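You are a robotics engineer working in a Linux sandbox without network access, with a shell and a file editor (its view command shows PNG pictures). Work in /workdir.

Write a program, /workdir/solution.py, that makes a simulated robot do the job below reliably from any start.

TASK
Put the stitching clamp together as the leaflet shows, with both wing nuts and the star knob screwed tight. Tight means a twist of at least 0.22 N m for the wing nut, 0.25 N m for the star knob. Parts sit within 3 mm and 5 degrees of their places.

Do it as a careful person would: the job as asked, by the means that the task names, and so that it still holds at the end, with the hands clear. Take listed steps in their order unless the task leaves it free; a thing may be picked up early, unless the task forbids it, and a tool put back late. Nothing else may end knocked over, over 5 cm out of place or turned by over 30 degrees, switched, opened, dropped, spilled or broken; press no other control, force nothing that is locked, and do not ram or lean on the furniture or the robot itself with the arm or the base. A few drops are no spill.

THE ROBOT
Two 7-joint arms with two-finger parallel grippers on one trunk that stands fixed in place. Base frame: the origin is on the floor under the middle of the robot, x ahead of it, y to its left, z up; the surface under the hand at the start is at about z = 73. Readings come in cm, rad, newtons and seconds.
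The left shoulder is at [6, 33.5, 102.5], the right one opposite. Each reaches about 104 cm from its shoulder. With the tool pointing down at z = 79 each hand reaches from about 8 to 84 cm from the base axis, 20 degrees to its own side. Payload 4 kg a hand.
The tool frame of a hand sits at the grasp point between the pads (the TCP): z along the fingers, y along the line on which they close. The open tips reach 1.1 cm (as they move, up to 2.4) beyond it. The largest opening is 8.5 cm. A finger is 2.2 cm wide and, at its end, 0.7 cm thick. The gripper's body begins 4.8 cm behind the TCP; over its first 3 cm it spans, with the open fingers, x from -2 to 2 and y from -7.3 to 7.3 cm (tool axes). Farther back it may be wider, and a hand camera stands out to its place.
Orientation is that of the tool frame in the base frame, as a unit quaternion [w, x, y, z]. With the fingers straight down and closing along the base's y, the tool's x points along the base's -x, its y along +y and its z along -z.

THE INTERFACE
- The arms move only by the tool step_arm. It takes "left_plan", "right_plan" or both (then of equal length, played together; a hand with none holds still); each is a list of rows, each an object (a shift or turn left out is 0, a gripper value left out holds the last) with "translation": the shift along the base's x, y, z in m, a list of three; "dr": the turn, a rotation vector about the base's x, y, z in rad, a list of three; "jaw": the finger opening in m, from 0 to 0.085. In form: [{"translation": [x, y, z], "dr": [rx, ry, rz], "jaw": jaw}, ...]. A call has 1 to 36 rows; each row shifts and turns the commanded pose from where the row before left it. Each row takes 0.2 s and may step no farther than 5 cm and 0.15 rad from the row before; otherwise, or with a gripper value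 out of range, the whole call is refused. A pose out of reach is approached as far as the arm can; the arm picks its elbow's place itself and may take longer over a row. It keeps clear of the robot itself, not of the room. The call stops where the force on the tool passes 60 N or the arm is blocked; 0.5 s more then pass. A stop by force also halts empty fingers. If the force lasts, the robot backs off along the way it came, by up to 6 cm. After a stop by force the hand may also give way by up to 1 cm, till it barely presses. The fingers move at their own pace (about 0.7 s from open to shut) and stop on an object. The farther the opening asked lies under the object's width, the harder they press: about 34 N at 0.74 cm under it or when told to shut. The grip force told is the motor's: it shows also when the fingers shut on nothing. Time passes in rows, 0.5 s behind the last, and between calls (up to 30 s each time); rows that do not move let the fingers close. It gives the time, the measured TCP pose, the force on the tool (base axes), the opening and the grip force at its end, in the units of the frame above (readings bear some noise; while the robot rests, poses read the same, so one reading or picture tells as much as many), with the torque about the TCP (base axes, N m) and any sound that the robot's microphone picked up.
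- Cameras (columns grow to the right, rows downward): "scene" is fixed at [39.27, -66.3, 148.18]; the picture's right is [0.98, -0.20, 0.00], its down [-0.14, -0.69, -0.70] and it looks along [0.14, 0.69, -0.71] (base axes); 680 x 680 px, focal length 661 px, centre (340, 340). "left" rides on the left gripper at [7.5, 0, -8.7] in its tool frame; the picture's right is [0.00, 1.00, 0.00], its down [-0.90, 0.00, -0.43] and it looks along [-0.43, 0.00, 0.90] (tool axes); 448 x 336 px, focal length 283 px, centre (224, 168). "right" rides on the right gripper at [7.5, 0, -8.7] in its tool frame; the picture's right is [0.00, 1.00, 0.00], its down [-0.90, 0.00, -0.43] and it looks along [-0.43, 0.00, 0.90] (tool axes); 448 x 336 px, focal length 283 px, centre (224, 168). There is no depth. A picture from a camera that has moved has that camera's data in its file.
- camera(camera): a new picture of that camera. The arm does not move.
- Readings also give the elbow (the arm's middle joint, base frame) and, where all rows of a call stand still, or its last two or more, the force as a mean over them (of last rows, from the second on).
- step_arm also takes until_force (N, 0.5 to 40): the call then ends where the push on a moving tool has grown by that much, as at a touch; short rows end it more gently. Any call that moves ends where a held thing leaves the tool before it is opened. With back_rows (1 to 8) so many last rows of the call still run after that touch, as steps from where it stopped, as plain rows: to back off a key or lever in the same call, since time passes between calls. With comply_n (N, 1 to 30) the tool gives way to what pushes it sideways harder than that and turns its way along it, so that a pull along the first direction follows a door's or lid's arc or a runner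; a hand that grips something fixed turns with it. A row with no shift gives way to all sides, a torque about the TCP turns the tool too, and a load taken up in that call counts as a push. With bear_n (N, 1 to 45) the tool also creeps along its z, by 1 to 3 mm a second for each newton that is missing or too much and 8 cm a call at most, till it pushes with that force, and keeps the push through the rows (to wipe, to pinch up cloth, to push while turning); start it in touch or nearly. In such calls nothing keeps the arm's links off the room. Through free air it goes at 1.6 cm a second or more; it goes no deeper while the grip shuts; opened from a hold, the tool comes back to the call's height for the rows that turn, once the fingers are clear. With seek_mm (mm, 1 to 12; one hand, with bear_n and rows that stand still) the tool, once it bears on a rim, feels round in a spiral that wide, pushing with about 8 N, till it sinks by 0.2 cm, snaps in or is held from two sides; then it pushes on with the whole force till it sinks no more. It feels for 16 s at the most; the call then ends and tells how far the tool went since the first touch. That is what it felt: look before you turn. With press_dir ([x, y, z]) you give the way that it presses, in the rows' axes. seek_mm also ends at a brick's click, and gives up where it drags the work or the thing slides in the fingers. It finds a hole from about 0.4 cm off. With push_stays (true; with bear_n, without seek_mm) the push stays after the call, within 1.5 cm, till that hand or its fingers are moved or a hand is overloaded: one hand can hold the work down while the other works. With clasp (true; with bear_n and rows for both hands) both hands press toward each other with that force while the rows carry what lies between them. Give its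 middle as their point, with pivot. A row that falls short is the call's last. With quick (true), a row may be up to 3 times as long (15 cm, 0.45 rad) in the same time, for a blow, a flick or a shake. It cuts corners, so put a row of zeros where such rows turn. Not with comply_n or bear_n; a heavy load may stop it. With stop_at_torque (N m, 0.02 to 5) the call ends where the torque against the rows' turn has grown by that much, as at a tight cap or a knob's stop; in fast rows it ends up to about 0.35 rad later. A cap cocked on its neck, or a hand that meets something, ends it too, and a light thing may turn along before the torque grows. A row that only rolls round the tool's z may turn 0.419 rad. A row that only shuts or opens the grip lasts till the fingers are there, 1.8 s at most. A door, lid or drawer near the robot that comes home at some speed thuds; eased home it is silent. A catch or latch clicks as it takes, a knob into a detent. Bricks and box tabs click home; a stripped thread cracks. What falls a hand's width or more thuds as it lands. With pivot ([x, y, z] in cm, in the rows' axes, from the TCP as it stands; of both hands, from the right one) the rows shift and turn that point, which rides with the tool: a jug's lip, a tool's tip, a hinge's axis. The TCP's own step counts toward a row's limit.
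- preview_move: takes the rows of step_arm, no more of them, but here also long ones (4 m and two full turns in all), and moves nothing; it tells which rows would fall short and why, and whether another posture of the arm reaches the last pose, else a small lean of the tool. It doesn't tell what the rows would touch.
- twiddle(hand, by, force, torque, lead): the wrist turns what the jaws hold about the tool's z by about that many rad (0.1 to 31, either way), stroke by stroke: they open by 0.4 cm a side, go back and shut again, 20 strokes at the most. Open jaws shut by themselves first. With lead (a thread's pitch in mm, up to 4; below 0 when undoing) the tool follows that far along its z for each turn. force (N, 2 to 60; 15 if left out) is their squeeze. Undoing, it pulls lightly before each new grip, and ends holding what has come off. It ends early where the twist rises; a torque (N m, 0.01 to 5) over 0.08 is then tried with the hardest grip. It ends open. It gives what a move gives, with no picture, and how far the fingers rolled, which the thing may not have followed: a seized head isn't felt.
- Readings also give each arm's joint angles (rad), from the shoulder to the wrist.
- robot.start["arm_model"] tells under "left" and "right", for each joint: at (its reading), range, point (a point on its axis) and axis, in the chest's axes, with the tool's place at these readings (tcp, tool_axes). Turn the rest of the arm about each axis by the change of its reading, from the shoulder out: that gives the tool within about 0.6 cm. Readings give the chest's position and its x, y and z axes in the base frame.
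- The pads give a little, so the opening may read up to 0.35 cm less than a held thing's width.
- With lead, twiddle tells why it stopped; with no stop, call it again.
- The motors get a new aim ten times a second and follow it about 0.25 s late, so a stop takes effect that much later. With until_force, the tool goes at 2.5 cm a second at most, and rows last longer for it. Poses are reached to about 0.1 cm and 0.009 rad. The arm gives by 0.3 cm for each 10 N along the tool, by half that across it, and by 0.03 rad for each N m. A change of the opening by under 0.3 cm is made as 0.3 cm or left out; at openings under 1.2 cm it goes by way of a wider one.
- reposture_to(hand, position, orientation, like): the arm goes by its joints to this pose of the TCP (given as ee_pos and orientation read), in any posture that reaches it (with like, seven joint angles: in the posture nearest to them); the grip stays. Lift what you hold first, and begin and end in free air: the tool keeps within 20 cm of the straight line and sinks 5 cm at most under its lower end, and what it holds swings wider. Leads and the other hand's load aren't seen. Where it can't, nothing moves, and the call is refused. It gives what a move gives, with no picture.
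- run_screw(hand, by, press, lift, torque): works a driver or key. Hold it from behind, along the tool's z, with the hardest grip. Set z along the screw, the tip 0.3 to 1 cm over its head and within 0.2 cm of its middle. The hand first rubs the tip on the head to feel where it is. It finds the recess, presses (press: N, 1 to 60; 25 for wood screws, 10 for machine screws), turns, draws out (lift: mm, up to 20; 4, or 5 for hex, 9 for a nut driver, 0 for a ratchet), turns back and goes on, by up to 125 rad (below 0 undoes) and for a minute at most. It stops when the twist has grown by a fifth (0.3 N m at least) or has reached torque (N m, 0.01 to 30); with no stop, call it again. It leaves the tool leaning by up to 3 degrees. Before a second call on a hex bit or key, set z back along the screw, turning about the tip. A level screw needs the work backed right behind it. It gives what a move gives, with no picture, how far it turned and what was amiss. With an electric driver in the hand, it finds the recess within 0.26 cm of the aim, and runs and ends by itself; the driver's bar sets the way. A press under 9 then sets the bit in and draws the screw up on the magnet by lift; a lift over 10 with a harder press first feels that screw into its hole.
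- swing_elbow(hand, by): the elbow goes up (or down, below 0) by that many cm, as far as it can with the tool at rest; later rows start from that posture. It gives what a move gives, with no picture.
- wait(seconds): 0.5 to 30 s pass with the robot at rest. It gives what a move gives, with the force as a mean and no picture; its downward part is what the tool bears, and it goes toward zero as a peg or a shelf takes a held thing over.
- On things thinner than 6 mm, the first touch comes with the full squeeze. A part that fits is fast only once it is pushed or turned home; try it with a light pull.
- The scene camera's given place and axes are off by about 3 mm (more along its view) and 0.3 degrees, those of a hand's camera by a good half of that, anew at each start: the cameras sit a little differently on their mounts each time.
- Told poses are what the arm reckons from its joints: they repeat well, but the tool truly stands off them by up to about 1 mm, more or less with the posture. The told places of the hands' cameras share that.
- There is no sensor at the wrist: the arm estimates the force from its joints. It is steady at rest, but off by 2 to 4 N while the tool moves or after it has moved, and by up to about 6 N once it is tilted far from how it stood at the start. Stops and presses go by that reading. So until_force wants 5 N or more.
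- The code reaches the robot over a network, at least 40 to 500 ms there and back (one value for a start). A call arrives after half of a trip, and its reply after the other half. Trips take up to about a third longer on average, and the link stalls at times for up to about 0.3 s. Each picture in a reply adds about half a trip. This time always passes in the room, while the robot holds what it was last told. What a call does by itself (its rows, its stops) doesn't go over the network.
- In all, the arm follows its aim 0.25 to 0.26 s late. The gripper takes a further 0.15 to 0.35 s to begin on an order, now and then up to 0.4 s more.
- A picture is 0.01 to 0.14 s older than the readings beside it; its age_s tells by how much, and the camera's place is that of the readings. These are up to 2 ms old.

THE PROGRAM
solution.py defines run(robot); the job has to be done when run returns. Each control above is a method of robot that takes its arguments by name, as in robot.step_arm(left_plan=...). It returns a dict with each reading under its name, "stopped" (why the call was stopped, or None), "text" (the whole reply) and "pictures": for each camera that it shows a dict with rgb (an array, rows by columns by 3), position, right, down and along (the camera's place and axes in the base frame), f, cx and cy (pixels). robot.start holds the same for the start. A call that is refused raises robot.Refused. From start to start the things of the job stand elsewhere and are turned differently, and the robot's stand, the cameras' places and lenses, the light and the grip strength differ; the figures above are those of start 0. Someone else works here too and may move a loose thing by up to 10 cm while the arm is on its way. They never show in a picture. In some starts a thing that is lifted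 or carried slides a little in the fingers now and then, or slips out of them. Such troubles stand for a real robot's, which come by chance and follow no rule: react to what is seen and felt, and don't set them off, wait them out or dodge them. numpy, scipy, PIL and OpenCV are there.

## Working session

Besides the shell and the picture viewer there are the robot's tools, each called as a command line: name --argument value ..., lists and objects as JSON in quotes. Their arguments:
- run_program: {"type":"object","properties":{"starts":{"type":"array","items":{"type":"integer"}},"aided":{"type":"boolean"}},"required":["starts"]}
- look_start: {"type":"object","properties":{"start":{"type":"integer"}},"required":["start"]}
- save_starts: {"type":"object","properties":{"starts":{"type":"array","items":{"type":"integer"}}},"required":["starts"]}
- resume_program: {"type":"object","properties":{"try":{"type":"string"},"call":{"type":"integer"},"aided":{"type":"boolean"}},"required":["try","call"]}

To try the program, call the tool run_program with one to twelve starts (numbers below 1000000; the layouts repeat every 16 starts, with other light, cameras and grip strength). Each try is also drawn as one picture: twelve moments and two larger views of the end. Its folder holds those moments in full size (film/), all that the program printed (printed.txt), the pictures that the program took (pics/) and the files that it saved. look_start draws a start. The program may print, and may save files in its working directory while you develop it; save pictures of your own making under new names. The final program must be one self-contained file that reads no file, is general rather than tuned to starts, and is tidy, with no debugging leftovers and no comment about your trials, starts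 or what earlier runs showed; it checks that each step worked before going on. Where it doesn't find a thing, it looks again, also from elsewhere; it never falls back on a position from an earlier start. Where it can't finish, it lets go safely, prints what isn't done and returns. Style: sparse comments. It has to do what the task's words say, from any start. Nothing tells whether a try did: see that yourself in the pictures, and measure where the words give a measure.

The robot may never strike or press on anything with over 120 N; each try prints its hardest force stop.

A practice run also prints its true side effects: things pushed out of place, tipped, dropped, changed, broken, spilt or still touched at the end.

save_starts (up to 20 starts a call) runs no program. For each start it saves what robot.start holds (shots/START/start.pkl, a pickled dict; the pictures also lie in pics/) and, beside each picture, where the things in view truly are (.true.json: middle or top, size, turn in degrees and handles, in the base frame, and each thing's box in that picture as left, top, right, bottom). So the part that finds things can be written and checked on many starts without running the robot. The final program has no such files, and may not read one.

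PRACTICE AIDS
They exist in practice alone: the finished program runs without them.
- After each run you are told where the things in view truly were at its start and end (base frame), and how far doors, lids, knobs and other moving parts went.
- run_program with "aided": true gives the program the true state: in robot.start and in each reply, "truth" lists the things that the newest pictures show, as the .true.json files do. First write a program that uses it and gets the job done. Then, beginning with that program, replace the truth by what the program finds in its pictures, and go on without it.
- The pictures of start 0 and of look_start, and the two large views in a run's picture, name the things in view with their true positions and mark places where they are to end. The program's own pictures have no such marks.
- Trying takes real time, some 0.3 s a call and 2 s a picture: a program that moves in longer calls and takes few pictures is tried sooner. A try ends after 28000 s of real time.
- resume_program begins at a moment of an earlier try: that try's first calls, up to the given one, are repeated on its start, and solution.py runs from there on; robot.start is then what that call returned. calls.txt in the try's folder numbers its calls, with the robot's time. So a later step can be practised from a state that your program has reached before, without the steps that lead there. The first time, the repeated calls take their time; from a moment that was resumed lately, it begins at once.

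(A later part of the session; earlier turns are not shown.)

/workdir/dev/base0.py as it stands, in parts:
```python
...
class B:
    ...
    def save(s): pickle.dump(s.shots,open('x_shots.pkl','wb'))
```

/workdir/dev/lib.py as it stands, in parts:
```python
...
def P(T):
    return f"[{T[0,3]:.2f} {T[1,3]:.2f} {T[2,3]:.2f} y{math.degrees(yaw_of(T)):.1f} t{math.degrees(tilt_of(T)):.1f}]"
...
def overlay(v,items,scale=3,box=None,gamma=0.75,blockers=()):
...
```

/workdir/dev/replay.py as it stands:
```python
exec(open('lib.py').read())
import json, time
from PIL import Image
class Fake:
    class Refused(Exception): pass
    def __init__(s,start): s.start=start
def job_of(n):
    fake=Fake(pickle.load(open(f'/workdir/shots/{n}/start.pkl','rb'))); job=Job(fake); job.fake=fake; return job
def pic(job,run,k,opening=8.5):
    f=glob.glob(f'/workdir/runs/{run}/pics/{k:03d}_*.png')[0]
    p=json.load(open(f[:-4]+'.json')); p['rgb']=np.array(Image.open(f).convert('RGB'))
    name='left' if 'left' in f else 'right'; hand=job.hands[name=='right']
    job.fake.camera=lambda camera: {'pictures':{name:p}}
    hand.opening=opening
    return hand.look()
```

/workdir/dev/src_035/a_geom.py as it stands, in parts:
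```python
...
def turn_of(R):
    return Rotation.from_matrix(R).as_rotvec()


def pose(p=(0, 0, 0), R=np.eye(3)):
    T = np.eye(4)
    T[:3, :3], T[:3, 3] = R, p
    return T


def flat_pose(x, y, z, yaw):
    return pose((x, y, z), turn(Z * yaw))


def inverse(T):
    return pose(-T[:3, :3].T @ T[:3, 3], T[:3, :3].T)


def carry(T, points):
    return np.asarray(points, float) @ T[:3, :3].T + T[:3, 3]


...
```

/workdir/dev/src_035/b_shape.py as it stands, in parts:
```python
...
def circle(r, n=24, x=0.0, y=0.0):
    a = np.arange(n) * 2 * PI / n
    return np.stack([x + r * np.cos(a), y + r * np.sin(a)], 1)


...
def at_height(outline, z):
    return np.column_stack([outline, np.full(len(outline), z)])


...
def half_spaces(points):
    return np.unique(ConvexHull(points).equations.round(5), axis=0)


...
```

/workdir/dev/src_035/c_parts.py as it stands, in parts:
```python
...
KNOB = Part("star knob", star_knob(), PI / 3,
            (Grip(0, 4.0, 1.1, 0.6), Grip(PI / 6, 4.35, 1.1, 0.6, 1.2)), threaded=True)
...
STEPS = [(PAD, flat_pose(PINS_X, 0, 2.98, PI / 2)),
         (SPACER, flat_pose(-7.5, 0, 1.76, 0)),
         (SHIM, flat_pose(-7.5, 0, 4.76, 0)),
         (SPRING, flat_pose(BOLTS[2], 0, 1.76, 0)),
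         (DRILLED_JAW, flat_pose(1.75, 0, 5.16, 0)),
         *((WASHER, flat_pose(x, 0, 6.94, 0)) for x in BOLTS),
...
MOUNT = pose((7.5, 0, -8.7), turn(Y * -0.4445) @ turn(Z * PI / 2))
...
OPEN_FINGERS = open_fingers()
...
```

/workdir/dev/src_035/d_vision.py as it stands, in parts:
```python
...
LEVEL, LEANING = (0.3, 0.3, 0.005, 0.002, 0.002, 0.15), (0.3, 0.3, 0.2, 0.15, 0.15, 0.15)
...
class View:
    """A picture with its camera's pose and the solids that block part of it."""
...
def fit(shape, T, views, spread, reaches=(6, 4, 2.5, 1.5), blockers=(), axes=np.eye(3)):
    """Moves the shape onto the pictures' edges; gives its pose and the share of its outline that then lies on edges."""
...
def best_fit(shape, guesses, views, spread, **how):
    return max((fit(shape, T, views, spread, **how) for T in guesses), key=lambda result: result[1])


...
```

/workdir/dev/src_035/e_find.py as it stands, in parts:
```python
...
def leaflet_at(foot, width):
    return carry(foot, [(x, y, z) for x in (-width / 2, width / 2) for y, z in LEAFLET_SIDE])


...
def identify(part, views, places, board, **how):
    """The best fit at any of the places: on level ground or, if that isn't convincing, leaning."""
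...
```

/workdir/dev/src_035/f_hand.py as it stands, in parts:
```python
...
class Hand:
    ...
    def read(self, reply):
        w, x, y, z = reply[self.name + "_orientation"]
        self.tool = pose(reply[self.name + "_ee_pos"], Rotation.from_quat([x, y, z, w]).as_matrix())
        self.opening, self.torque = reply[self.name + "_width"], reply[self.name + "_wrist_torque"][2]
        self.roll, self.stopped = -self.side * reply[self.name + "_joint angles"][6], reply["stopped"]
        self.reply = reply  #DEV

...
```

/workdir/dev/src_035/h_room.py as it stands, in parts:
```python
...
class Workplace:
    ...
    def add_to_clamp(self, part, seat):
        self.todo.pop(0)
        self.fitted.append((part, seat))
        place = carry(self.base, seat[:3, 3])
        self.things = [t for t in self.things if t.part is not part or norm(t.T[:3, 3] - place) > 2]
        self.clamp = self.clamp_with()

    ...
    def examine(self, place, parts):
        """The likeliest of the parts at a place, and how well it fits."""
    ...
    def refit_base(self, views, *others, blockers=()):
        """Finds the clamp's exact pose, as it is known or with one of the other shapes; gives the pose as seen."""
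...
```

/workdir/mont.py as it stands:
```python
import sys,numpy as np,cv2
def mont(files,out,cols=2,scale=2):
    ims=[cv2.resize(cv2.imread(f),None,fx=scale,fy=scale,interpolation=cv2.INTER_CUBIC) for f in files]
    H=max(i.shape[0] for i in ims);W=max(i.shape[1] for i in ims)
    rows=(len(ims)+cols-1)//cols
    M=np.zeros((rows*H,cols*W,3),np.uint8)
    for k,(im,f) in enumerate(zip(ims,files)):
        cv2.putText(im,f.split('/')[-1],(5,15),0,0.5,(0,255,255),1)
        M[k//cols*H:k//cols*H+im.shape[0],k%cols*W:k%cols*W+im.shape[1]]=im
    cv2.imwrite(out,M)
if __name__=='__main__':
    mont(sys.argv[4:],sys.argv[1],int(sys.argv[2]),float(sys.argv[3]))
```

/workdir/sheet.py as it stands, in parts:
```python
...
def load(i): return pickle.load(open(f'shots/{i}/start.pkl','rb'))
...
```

```bash
cd /workdir/runs; python3 - <<'E'
import glob,json
for r,rng in (('035_start61',[(150,640),(1668,1938)]),('035_start67',[(330,470)])):
    print(r)
    T={int(l.split()[0]):l.split()[1] for l in open(r+'/calls.txt') if l.split()[0].isdigit()}
    for f in sorted(glob.glob(r+'/pics/*.json'),key=lambda f:int(f.split('/')[-1].split('_')[0])):
        k=int(f.split('/')[-1].split('_')[0])
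        if any(a<=k<b for a,b in rng):
            p=json.load(open(f)); print(f.split('/')[-1][:-5].replace('_left','L').replace('_right','R'),str(T.get(k))[:-2],*[round(v) for v in p['position']],end=' | ')
    print()
E
sed -n 572,622p 035_start60/calls.txt | tr '\n' ';'
```

```text
035_start61
151L 313 32 30 95 | 153L 319 44 33 95 | 156L 321 40 45 95 | 159L 325 38 30 89 | 166L 337 55 -1 92 | 168L 340 55 -9 92 | 177L 354 57 -7 95 | 180L 358 45 -10 95 | 182L 362 56 35 97 | 184L 364 68 38 97 | 186L 367 63 50 97 | 190L 406 60 35 91 | 202L 434 44 45 104 | 204L 436 51 31 104 | 206L 439 44 17 104 | 208L 446 44 28 118 | 212R 451 44 -26 104 | 214R 459 51 -11 104 | 217R 463 44 2 104 | 219R 473 44 -8 118 | 224L 478 48 11 97 | 226L 487 58 18 97 | 228L 490 21 -22 94 | 230L 492 28 -30 94 | 232L 507 35 -19 94 | 235L 512 33 30 94 | 237L 515 30 18 94 | 239L 526 22 19 99 | 241L 531 25 29 99 | 243L 533 37 32 94 | 245L 536 33 44 94 | 248L 539 37 59 94 | 250L 541 48 64 94 | 252L 545 53 52 94 | 254L 549 20 -2 94 | 256L 551 29 -9 94 | 258L 553 34 3 94 | 261L 558 25 40 99 | 263L 564 37 39 94 | 265L 568 34 26 94 | 269R 574 59 -18 94 | 272R 577 68 -24 94 | 274R 579 62 -33 94 | 278L 583 63 36 97 | 280L 586 68 47 97 | 282L 590 57 49 97 | 285L 593 62 51 91 | 292L 606 58 26 96 | 294L 609 44 26 96 | 303L 622 56 23 97 | 306L 633 54 11 97 | 308L 636 45 30 97 | 310L 640 54 35 97 | 312L 642 46 45 97 | 315L 647 48 45 89 | 321L 656 44 27 94 | 323L 662 58 26 94 | 334L 683 56 23 97 | 336L 686 54 11 97 | 338L 696 37 -10 95 | 340L 702 46 -15 95 | 342L 704 49 -2 95 | 348R 712 48 -1 92 | 354R 721 47 11 97 | 356R 723 55 10 97 | 370R 784 44 9 98 | 372R 787 54 13 98 | 374R 792 33 15 102 | 376R 795 42 21 102 | 378R 797 47 12 102 | 383L 834 44 45 104 | 385L 836 51 31 104 | 387L 847 44 17 104 | 389L 850 44 28 118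 | 393R 860 44 -25 104 | 395R 862 51 -11 104 | 397R 865 44 3 104 | 399R 872 44 -8 118 | 402R 876 48 16 99 | 404R 885 58 11 99 | 408L 890 51 45 104 | 410L 899 58 31 104 | 412L 903 51 17 104 | 414L 906 51 28 118 | 418R 918 51 -25 104 | 420R 921 58 -12 104 | 423R 924 51 2 104 | 425R 934 51 -8 118 | 427R 938 45 14 99 | 429R 940 56 14 99 | 432R 951 21 -9 94 | 434R 954 31 -5 94 | 436R 956 35 -15 94 | 438R 966 35 -3 94 | 440R 971 33 7 94 | 442R 973 22 5 94 | 444R 975 18 15 94 | 446R 978 24 26 94 | 448R 981 34 22 94 | 450R 985 31 -24 94 | 452R 987 37 -15 94 | 454R 990 28 -9 94 | 459L 1026 59 51 94 | 461L 1028 61 63 94 | 463L 1045 50 62 94 | 465L 1049 32 29 94 | 467L 1051 30 17 94 | 469L 1053 22 19 99 | 473R 1060 60 -19 94 | 475R 1063 69 -25 94 | 477R 1065 62 -33 94 | 480R 1069 41 1 102 | 482R 1102 47 12 102 | 484R 1105 39 18 102 | 488L 1123 37 45 104 | 490L 1125 44 31 104 | 492L 1127 37 17 104 | 494L 1130 37 28 118 | 498R 1138 37 -25 104 | 500R 1140 44 -11 104 | 502R 1142 37 3 104 | 504R 1144 37 -8 118 | 507R 1178 34 15 99 | 509R 1180 44 17 99 | 513L 1194 47 45 104 | 515L 1197 54 31 104 | 517L 1208 47 17 104 | 519L 1211 47 28 118 | 523R 1216 48 -25 104 | 525R 1224 55 -11 104 | 527R 1226 48 3 104 | 529R 1229 48 -8 118 | 532R 1239 48 16 99 | 534R 1242 58 11 99 | 538L 1254 43 45 104 | 540L 1256 50 31 104 | 542L 1262 44 17 104 | 544L 1265 44 28 118 | 548R 1276 44 -25 104 | 550R 1287 51 -11 104 | 552R 1289 44 3 104 | 554R 1292 44 -8 118 | 557R 1301 45 14 99 | 559R 1303 56 14 99 | 561R 1306 22 -17 94 | 563R 1318 33 -16 94 | 565R 1321 34 -27 94 | 569L 1327 32 29 94 | 571L 1330 38 40 94 | 573L 1332 26 44 99 | 575L 1335 41 61 94 | 577L 1337 51 63 94 | 579L 1341 50 51 94 | 581L 1346 18 1 94 | 583L 1349 26 -8 94 | 586L 1352 35 0 94 | 588L 1355 28 41 99 | 590L 1358 39 36 94 | 592L 1361 32 26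 94 | 594L 1364 22 19 94 | 596L 1366 32 19 94 | 598L 1369 30 31 94 | 602R 1379 59 -18 94 | 604R 1382 68 -24 94 | 606R 1387 62 -33 94 | 608R 1391 41 1 102 | 610R 1393 47 12 102 | 612R 1395 39 18 102 | 618L 1406 40 4 92 | 624L 1412 43 2 97 | 626L 1434 57 1 97 | 636L 1454 52 1 99 | 638L 1463 56 13 99 | 1668L 3471 48 8 99 | 1670L 3479 58 15 99 | 1674R 3495 57 -6 95 | 1676R 3503 67 -11 95 | 1678R 3511 62 -20 95 | 1683L 3532 62 -16 90 | 1695L 3555 42 21 95 | 1697L 3558 46 33 95 | 1699L 3564 34 36 95 | 1702L 3569 36 22 90 | 1708L 3575 47 20 96 | 1710L 3580 55 20 96 | 1725L 3625 48 8 101 | 1727L 3631 58 15 101 | 1763L 3714 54 8 101 | 1765L 3716 56 20 101 | 1773L 3735 44 45 104 | 1775L 3738 51 31 104 | 1777L 3740 44 17 104 | 1779L 3743 43 28 118 | 1783R 3750 44 -26 104 | 1785R 3752 51 -11 104 | 1787R 3754 44 2 104 | 1789R 3775 44 -8 118 | 1791R 3777 22 -2 94 | 1793R 3789 33 -1 94 | 1795R 3795 34 -12 94 | 1799L 3801 50 51 94 | 1801L 3803 51 63 94 | 1803L 3807 41 62 94 | 1807R 3815 25 -16 94 | 1809R 3817 35 -19 94 | 1811R 3820 32 -29 94 | 1815L 3840 32 29 94 | 1817L 3851 38 41 94 | 1819L 3857 26 44 99 | 1821L 3860 32 5 94 | 1823L 3862 34 -6 94 | 1825L 3864 21 -5 94 | 1827L 3868 22 19 94 | 1829L 3873 33 19 94 | 1831L 3875 30 31 94 | 1835R 3880 59 -18 94 | 1837R 3901 68 -24 94 | 1839R 3904 62 -33 94 | 1844L 3924 44 45 104 | 1846L 3927 51 31 104 | 1848L 3930 44 17 104 | 1850L 3939 44 28 118 | 1854R 3944 44 -26 104 | 1856R 3955 51 -11 104 | 1858R 3958 44 2 104 | 1860R 3961 44 -8 118 | 1862R 3963 48 13 102 | 1864R 3974 58 8 102 | 1868L 3979 51 45 104 | 1870L 3982 58 31 104 | 1872L 3992 51 17 104 | 1874L 3995 51 28 118 | 1878R 4006 51 -26 104 | 1880R 4009 58 -12 104 | 1882R 4012 51 2 104 | 1884R 4019 51 -9 118 | 1886R 4021 48 13 102 | 1888R 4024 58 8 102 | 1892L 4039 37 45 104 | 1894L 4041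 44 31 104 | 1896L 4043 37 17 104 | 1898L 4045 37 28 118 | 1902R 4054 36 -26 104 | 1904R 4056 44 -11 104 | 1906R 4059 36 2 104 | 1908R 4061 36 -8 118 | 1910R 4081 45 11 102 | 1912R 4084 56 11 102 | 1916L 4101 38 52 94 | 1919L 4105 37 64 94 | 1921L 4108 27 61 94 | 1923L 4111 30 7 94 | 1925L 4115 35 -5 94 | 1927L 4118 23 -9 94 | 1931R 4122 39 -31 94 | 1933R 4142 46 -39 94 | 1935R 4145 37 -46 94 | 
035_start67
331R 554 62 -12 95 | 334R 559 66 -15 90 | 341R 569 47 -7 97 | 343R 571 51 0 97 | 353L 584 48 42 104 | 355L 586 55 28 104 | 357L 589 48 14 104 | 359L 593 48 25 118 | 363R 603 48 -28 104 | 365R 611 55 -14 104 | 367R 615 48 0 104 | 369R 620 48 -11 118 | 372R 627 44 1 101 | 374R 631 56 -4 101 | 376R 634 42 -1 99 | 378R 638 55 -1 99 | 380R 646 42 -12 95 | 382R 655 53 -12 95 | 384R 663 50 -24 95 | 387R 676 48 -25 90 | 394R 703 42 -6 97 | 396R 711 47 1 97 | 415R 752 44 1 101 | 417R 758 56 -4 101 | 455R 818 56 -7 101 | 457R 821 47 2 101 | 465L 844 44 -5 99 | 467L 852 56 -1 99 | 469L 859 54 -2 95 | 
572 1269.1 s reposture_to;573 1272.1 s step_arm;574 1272.4 s camera;575 1274.6 s step_arm;576 1274.9 s camera;577 1276.9 s step_arm;578 1277.1 s camera;579 1279.2 s step_arm;580 1279.5 s camera;581 1298.8 s step_arm;582 1299.1 s camera;583 1301.8 s step_arm;584 1302.1 s camera;585 1303.7 s preview_move;586 1307.3 s step_arm;587 1310.8 s step_arm;588 1312.8 s step_arm;589 1316.9 s step_arm;590 1317.1 s camera;591 1320.2 s step_arm;592 1320.5 s camera;593 1327.7 s step_arm;594 1329.0 s step_arm;595 1330.3 s step_arm;596 1332.3 s step_arm;597 1334.4 s step_arm;598 1335.5 s step_arm;599 1336.7 s step_arm;600 1337.9 s step_arm;601 1339.1 s step_arm;602 1341.5 s step_arm;603 1342.9 s step_arm;604 1344.6 s step_arm;605 1346.6 s step_arm;606 1350.8 s step_arm;607 1355.4 s step_arm;608 1358.4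 s reposture_to;609 1360.0 s step_arm;610 1361.3 s step_arm;611 1365.4 s step_arm;612 1367.3 s reposture_to;613 1370.5 s step_arm;614 1370.8 s camera;615 1372.9 s step_arm;616 1373.2 s camera;617 1375.3 s step_arm;618 1375.7 s camera;619 1377.7 s step_arm;620 1378.0 s camera;621 1382.1 s step_arm;622 1384.4 s reposture_to;
```

```bash
cd /workdir/dev; export OMP_NUM_THREADS=1 OPENBLAS_NUM_THREADS=1; cat > off39.py <<'E'
exec(open('replay.py').read())
job=job_of(61); R='035_start61'
job.base=flat_pose(50.9,10.5,74.5,math.radians(-93))
for s in STEPS[:10]: job.add_to_clamp(*s)
job.leaflet=leaflet_at(flat_pose(77.9,11.1,73,math.radians(-81))@pose((0,-9.65,0)),45)
for h in job.hands: print(h.name,(inverse(MOUNT)@h.mount)[:3,3],np.degrees(turn_of((inverse(MOUNT)@h.mount)[:3,:3])))
ims=[]
B=job.base
for ks in ((1862,1864),(1886,1888),(1910,1912),(1763,1765)):
    V=[pic(job,R,k) for k in ks]; job.base=B
    seat=STEPS[10][1]; radius,_,top=KNOB.shape.hull.max(0)
    reach = np.vstack([at_height(circle(radius, 12), z) for z in (0, top + 1.03)]); cov=[half_spaces(carry(B@seat,reach))]
    try: job.refit_base(V,blockers=cov)
    except Trouble as t: print(t)
    print('  singly',[(P(T),round(s,2)) for T,s in (fit(job.clamp.shape,B,[v],(0.3,0.3,0.2,0.002,0.002,0.02),blockers=cov) for v in V)], 'grain',V[0].grain)
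    if ks[0] in (1862,1763): ims+= [overlay(v,[(job.clamp.shape,B)],2) for v in V]
V=[pic(job,R,k) for k in (1835,1837,1839)]
job.look_round=lambda *a: V
print(job.examine(np.array([61.4,-25.6,74.5]),[KNOB])[0])
f=identify(KNOB,V,[pose((61.4,-25.6,74.5))],job.board,span=1.8); print([ (P(T),round(s,2)) for T,s in (fit(KNOB.shape,f.T,[v],LEANING) for v in V)])
ims+=[overlay(v,[(KNOB.shape,f.T)],2) for v in V[:2]]
Image.fromarray(np.vstack([np.hstack(ims[i:i+2]) for i in (0,2,4)])).save('/workdir/v/a.png')
E
python3 off39.py; cd ../runs; python3 ../mont.py ../v/b.png 4 1 035_start67/pics/{320,322,324,327,329,331,334,341,343}_*.png 2>/dev/null || ls 035_start67/pics | grep png | sed -n 130,150p
```

```text
left [0.082 0.102 0.004] [ 0.094 -0.02   0.002]
right [-0.025 -0.063 -0.218] [0.02  0.105 0.096]
  base [50.72 11.69 73.95 y-93.4 t0.2] 0.47
the bolted jaw isn't where it was
  singly [('[50.62 10.65 74.82 y-93.0 t0.0]', 0.66), ('[50.90 10.50 74.56 y-92.0 t0.1]', 0.39)] grain 1.0879645347595215
  base [50.70 11.67 73.89 y-93.4 t0.2] 0.48
the bolted jaw isn't where it was
  singly [('[50.61 10.68 74.88 y-93.0 t0.0]', 0.67), ('[50.93 10.56 74.62 y-92.0 t0.0]', 0.4)] grain 1.0948853492736816
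  base [50.79 10.52 74.46 y-93.3 t0.1] 0.49
the bolted jaw isn't where it was
  singly [('[50.69 10.53 74.85 y-93.0 t0.1]', 0.58), ('[51.05 10.50 74.87 y-92.9 t0.1]', 0.56)] grain 1.073965311050415
  base [50.94 10.56 74.40 y-93.0 t0.2] 0.77
  singly [('[50.92 10.59 74.43 y-93.0 t0.3]', 0.79), ('[50.99 10.55 74.42 y-92.9 t0.0]', 0.75)] grain 1.7124693393707275
   examine [ 61.4 -25.6  74.5] [('star knob', '[60.26 -25.50 73.53 y47.5 t58.8]', 0.39, 1.6)]
0.3927757007139684
[('[60.10 -25.47 74.10 y46.6 t61.5]', 0.69), ('[60.43 -25.31 74.09 y48.1 t62.1]', 0.7), ('[60.57 -25.43 73.56 y38.2 t51.4]', 0.46)]
569_right.png
575_right.png
577_right.png
593_left.png
595_left.png
635_left.png
637_left.png
```

View /workdir/v/a.png

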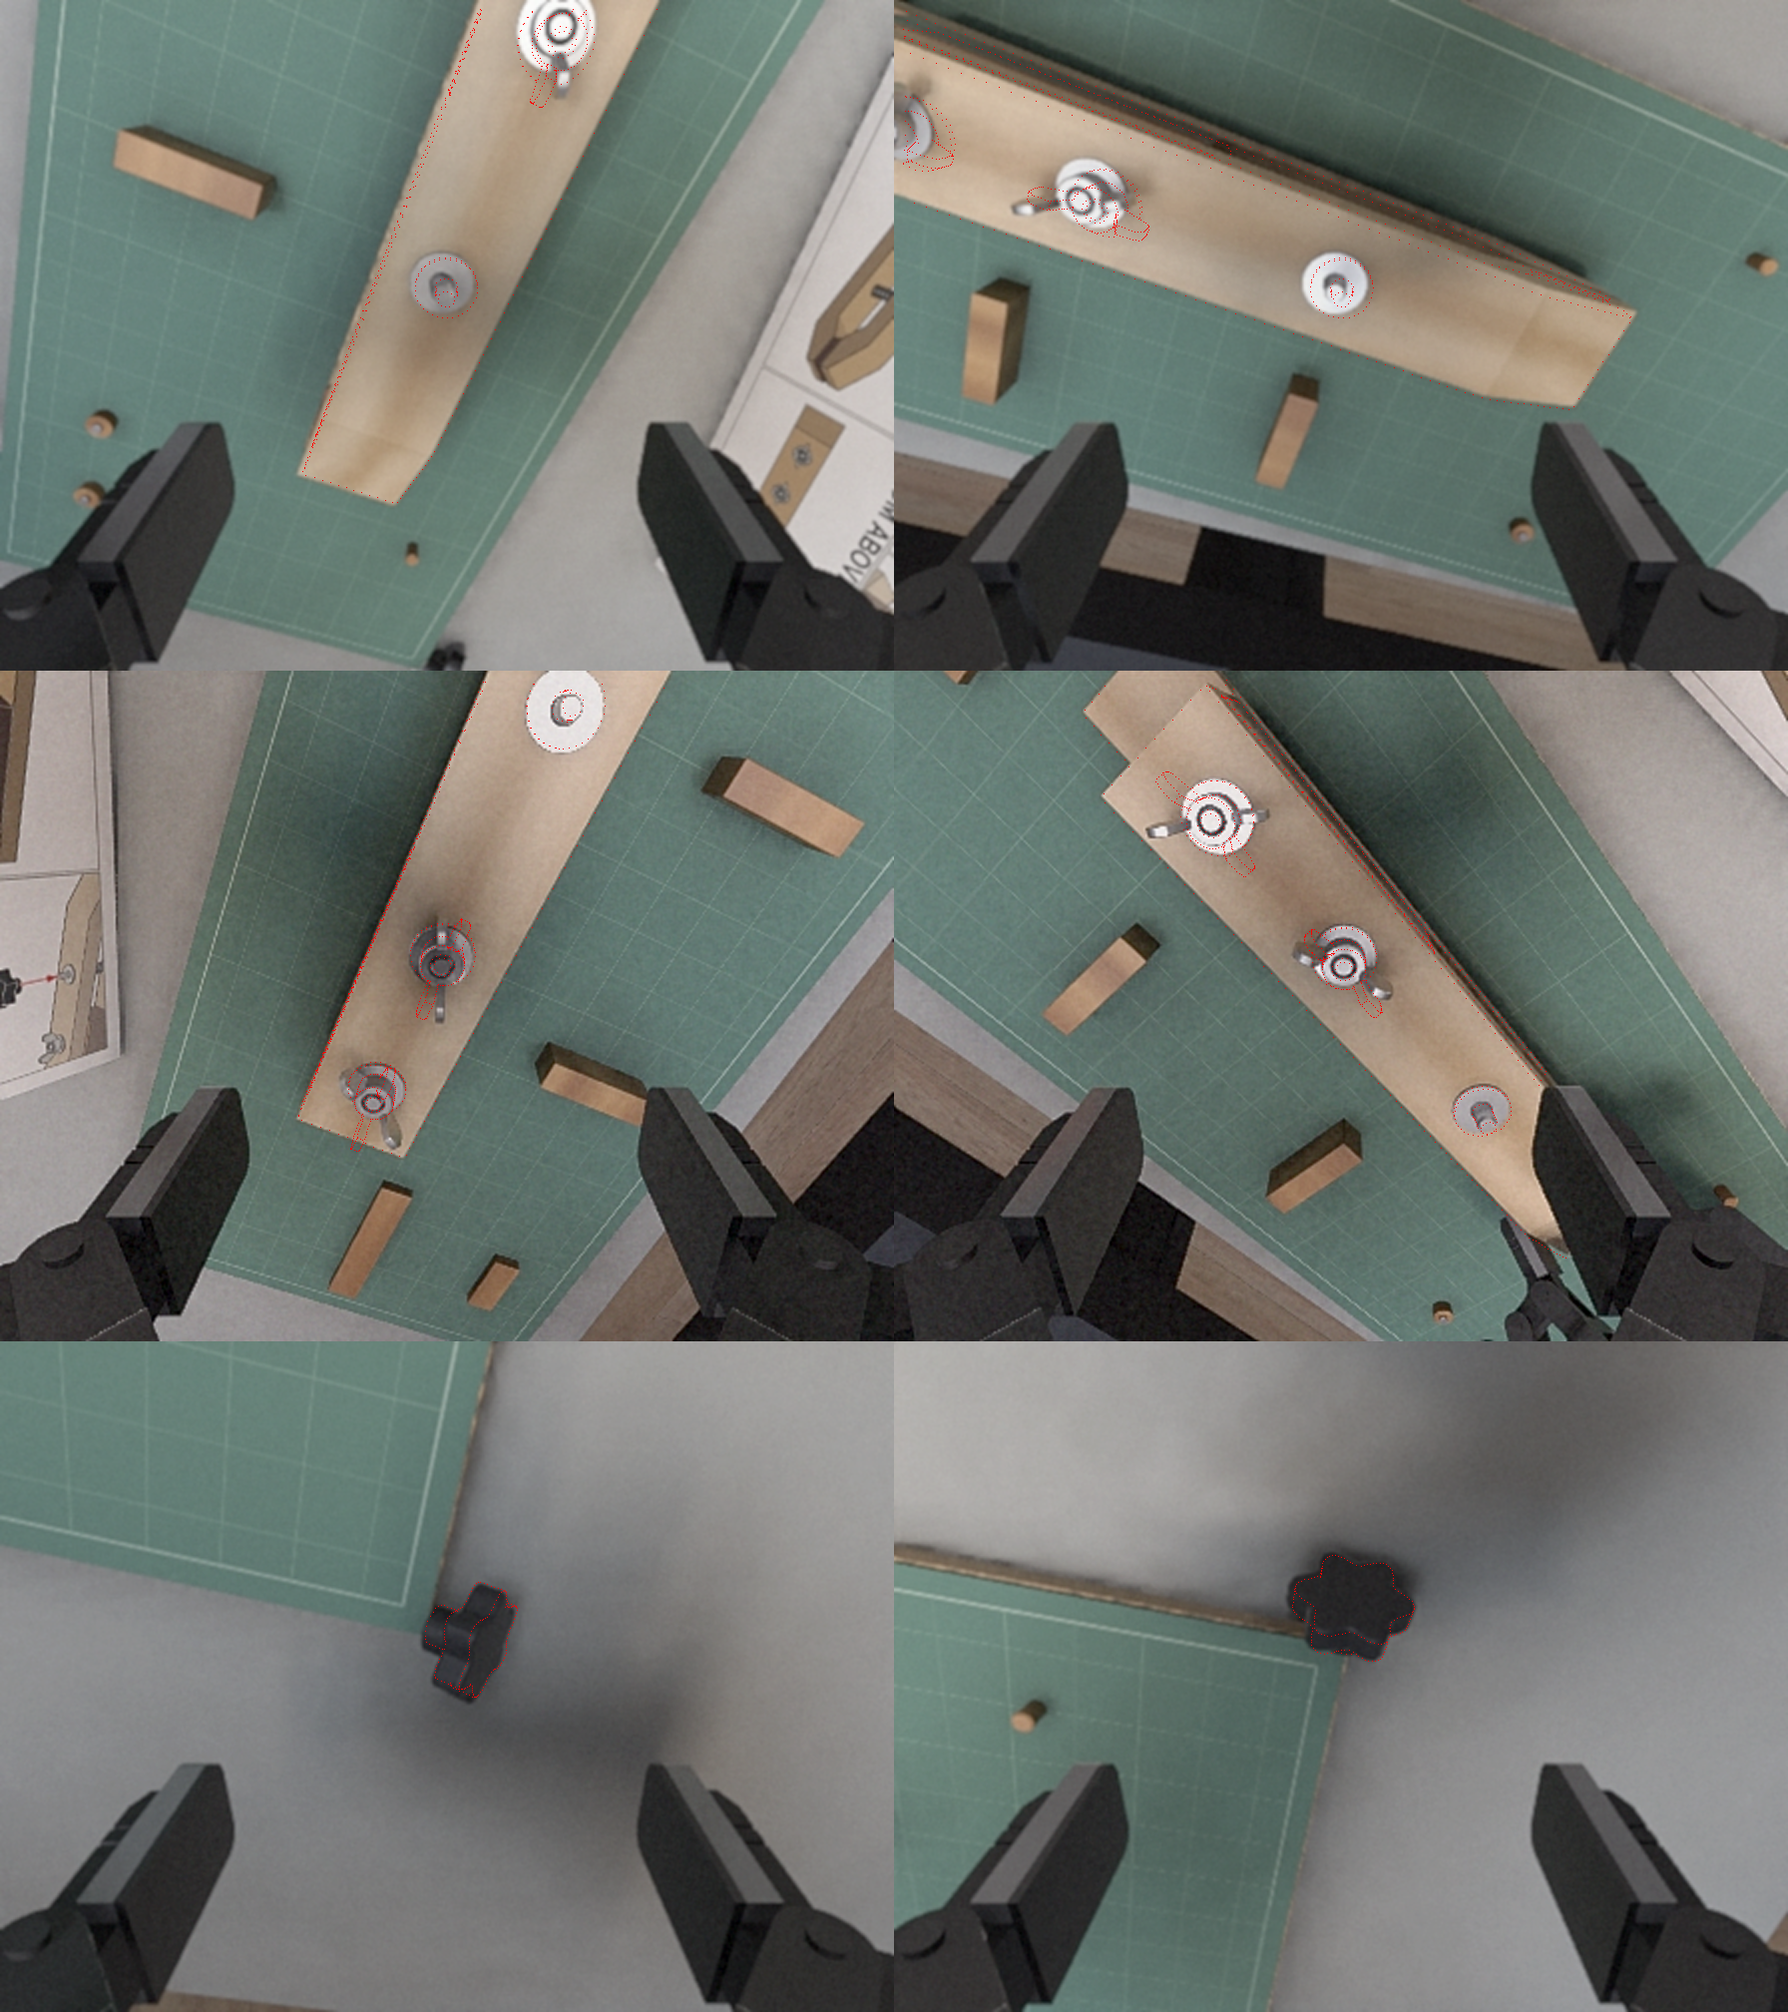

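```bash
cd /workdir/dev; export OMP_NUM_THREADS=1 OPENBLAS_NUM_THREADS=1; cat > off40.py <<'E'
exec(open('replay.py').read())
def cal(p):
    F,s=fit(OPEN_FINGERS,np.eye(4),[View(p,MOUNT)],[0.15,0.15,0.2]+[0.003]*3,(12,9,6,4,2.5,1.5))
    M=inverse(MOUNT)@inverse(F)@MOUNT
    return np.r_[M[:3,3],np.degrees(turn_of(M[:3,:3])),s]
for n,R in ((61,'035_start61'),(53,'028_start53'),(60,'035_start60'),(67,'035_start67'),(54,'028_start54'),(58,'028_start58')):
    st=pickle.load(open(f'/workdir/shots/{n}/start.pkl','rb'))
    for name in ('left','right'):
        fs=sorted(glob.glob(f'/workdir/runs/{R}/pics/*_{name}.png'),key=lambda f:int(f.split('/')[-1].split('_')[0]))[1:7]
        C=[]
        for f in fs:
            p=json.load(open(f[:-4]+'.json')); p['rgb']=np.array(Image.open(f).convert('RGB')); C.append(cal(p))
        print(n,name,'start',cal(st['pictures'][name]).round(2),'later',np.median(C,0).round(2),'sd',np.std(C,0).round(2)[:3],'f',st['pictures'][name]['f'])
E
python3 off40.py; python3 ../mont.py ../v/b.png 2 2 ../shots/61/pics/000_right.png ../shots/53/pics/000_right.png
```

```text
61 left start [ 0.08  0.1   0.    0.09 -0.02  0.    0.96] later [ 0.08  0.1  -0.    0.04 -0.03  0.02  0.91] sd [0.   0.   0.01] f 282.9
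61 right start [-0.02 -0.06 -0.22  0.02  0.1   0.1   0.49] later [-0.03 -0.05 -0.24  0.04  0.11  0.11  0.48] sd [0.03 0.04 0.01] f 282.9
53 left start [ 0.01  0.03 -0.35  0.04 -0.06 -0.2   0.95] later [ 0.01  0.02 -0.35  0.03 -0.08 -0.22  0.94] sd [0. 0. 0.] f 282.9
53 right start [-0.05  0.19 -0.2   0.03 -0.04  0.1   0.95] later [-0.06  0.19 -0.2   0.01  0.    0.09  0.94] sd [0. 0. 0.] f 282.9
60 left start [-0.03 -0.37 -0.2   0.06  0.01 -0.02  0.94] later [-0.03 -0.37 -0.21  0.02 -0.01 -0.02  0.92] sd [0. 0. 0.] f 282.9
60 right start [-0.07  0.02  0.32 -0.01  0.07  0.08  0.96] later [-0.08  0.02  0.32 -0.02  0.09  0.08  0.94] sd [0. 0. 0.] f 282.9
67 left start [ 0.03 -0.08  0.27 -0.01  0.1   0.2   0.94] later [ 0.02 -0.08  0.27  0.02  0.09  0.14  0.9 ] sd [0.   0.   0.01] f 282.9
67 right start [-0.06 -0.09  0.04  0.03  0.    0.09  0.95] later [-0.06 -0.09  0.04  0.01  0.01  0.08  0.93] sd [0. 0. 0.] f 282.9
54 left start [-0.02  0.13  0.11  0.01  0.1   0.11  0.93] later [-0.02  0.13  0.1  -0.02  0.04  0.1   0.89] sd [0.   0.   0.01] f 282.9
54 right start [ 0.04  0.01 -0.42  0.01 -0.06 -0.03  0.96] later [ 0.04  0.02 -0.43  0.03 -0.05 -0.06  0.93] sd [0. 0. 0.] f 282.9
58 left start [-0.03  0.12 -0.05  0.06  0.08  0.09  0.92] later [-0.03  0.11 -0.05  0.04  0.05  0.08  0.92] sd [0.01 0.   0.01] f 282.9
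58 right start [-0.1  -0.01 -0.19  0.03  0.07  0.11  0.94] later [-0.09 -0.01 -0.19  0.02  0.07  0.13  0.92] sd [0. 0. 0.] f 282.9
```

```bash
cd /workdir/dev; export OMP_NUM_THREADS=1 OPENBLAS_NUM_THREADS=1; cat > off41.py <<'E'
exec(open('replay.py').read())
def cal(p,G):
    F,s=best_fit(OPEN_FINGERS,G,[View(p,MOUNT)],[0.15,0.15,0.2]+[0.003]*3,reaches=(12,9,6,4,2.5,1.5))
    M=inverse(MOUNT)@inverse(F)@MOUNT
    return np.r_[M[:3,3],np.degrees(turn_of(M[:3,:3])),s],F
G=[pose(MOUNT[:3,:3]@s) for s in itertools.product((-0.25,0,0.25),(-0.25,0,0.25),(-0.4,0,0.4))]
for n in sorted(int(d.split('/')[-1]) for d in glob.glob('/workdir/shots/*') if d.split('/')[-1].isdigit()):
    st=pickle.load(open(f'/workdir/shots/{n}/start.pkl','rb'))
    for name in ('left','right'):
        a,F0=cal(st['pictures'][name],[np.eye(4)]); t=time.time()
        if a[-1]<0.9 or n in (53,60):
            b,F=cal(st['pictures'][name],G); print(n,name,a.round(2),b.round(2),round(time.time()-t,2))
            if n==61 and name=='right':
                v=View(st['pictures'][name],MOUNT); Image.fromarray(overlay(v,[(OPEN_FINGERS,F0),(OPEN_FINGERS,np.eye(4)@pose((0,0,50))),(OPEN_FINGERS,F)],4,gamma=0.5)[700:]).save('/workdir/v/a.png')
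print(len(glob.glob('/workdir/shots/*')))
E
python3 off41.py
```

```text
53 left [ 0.01  0.03 -0.35  0.04 -0.06 -0.2   0.95] [ 0.01  0.03 -0.35  0.05 -0.06 -0.21  0.96] 0.27
53 right [-0.05  0.19 -0.2   0.03 -0.04  0.1   0.95] [-0.05  0.19 -0.2   0.03 -0.05  0.1   0.95] 0.25
60 left [-0.03 -0.37 -0.2   0.06  0.01 -0.02  0.94] [-0.03 -0.37 -0.21  0.06  0.02 -0.03  0.94] 0.25
60 right [-0.07  0.02  0.32 -0.01  0.07  0.08  0.96] [-0.08  0.02  0.32 -0.    0.08  0.07  0.96] 0.26
61 right [-0.02 -0.06 -0.22  0.02  0.1   0.1   0.49] [ 0.24  0.04  0.43 -0.01 -0.02  0.02  0.93] 0.28
35
```

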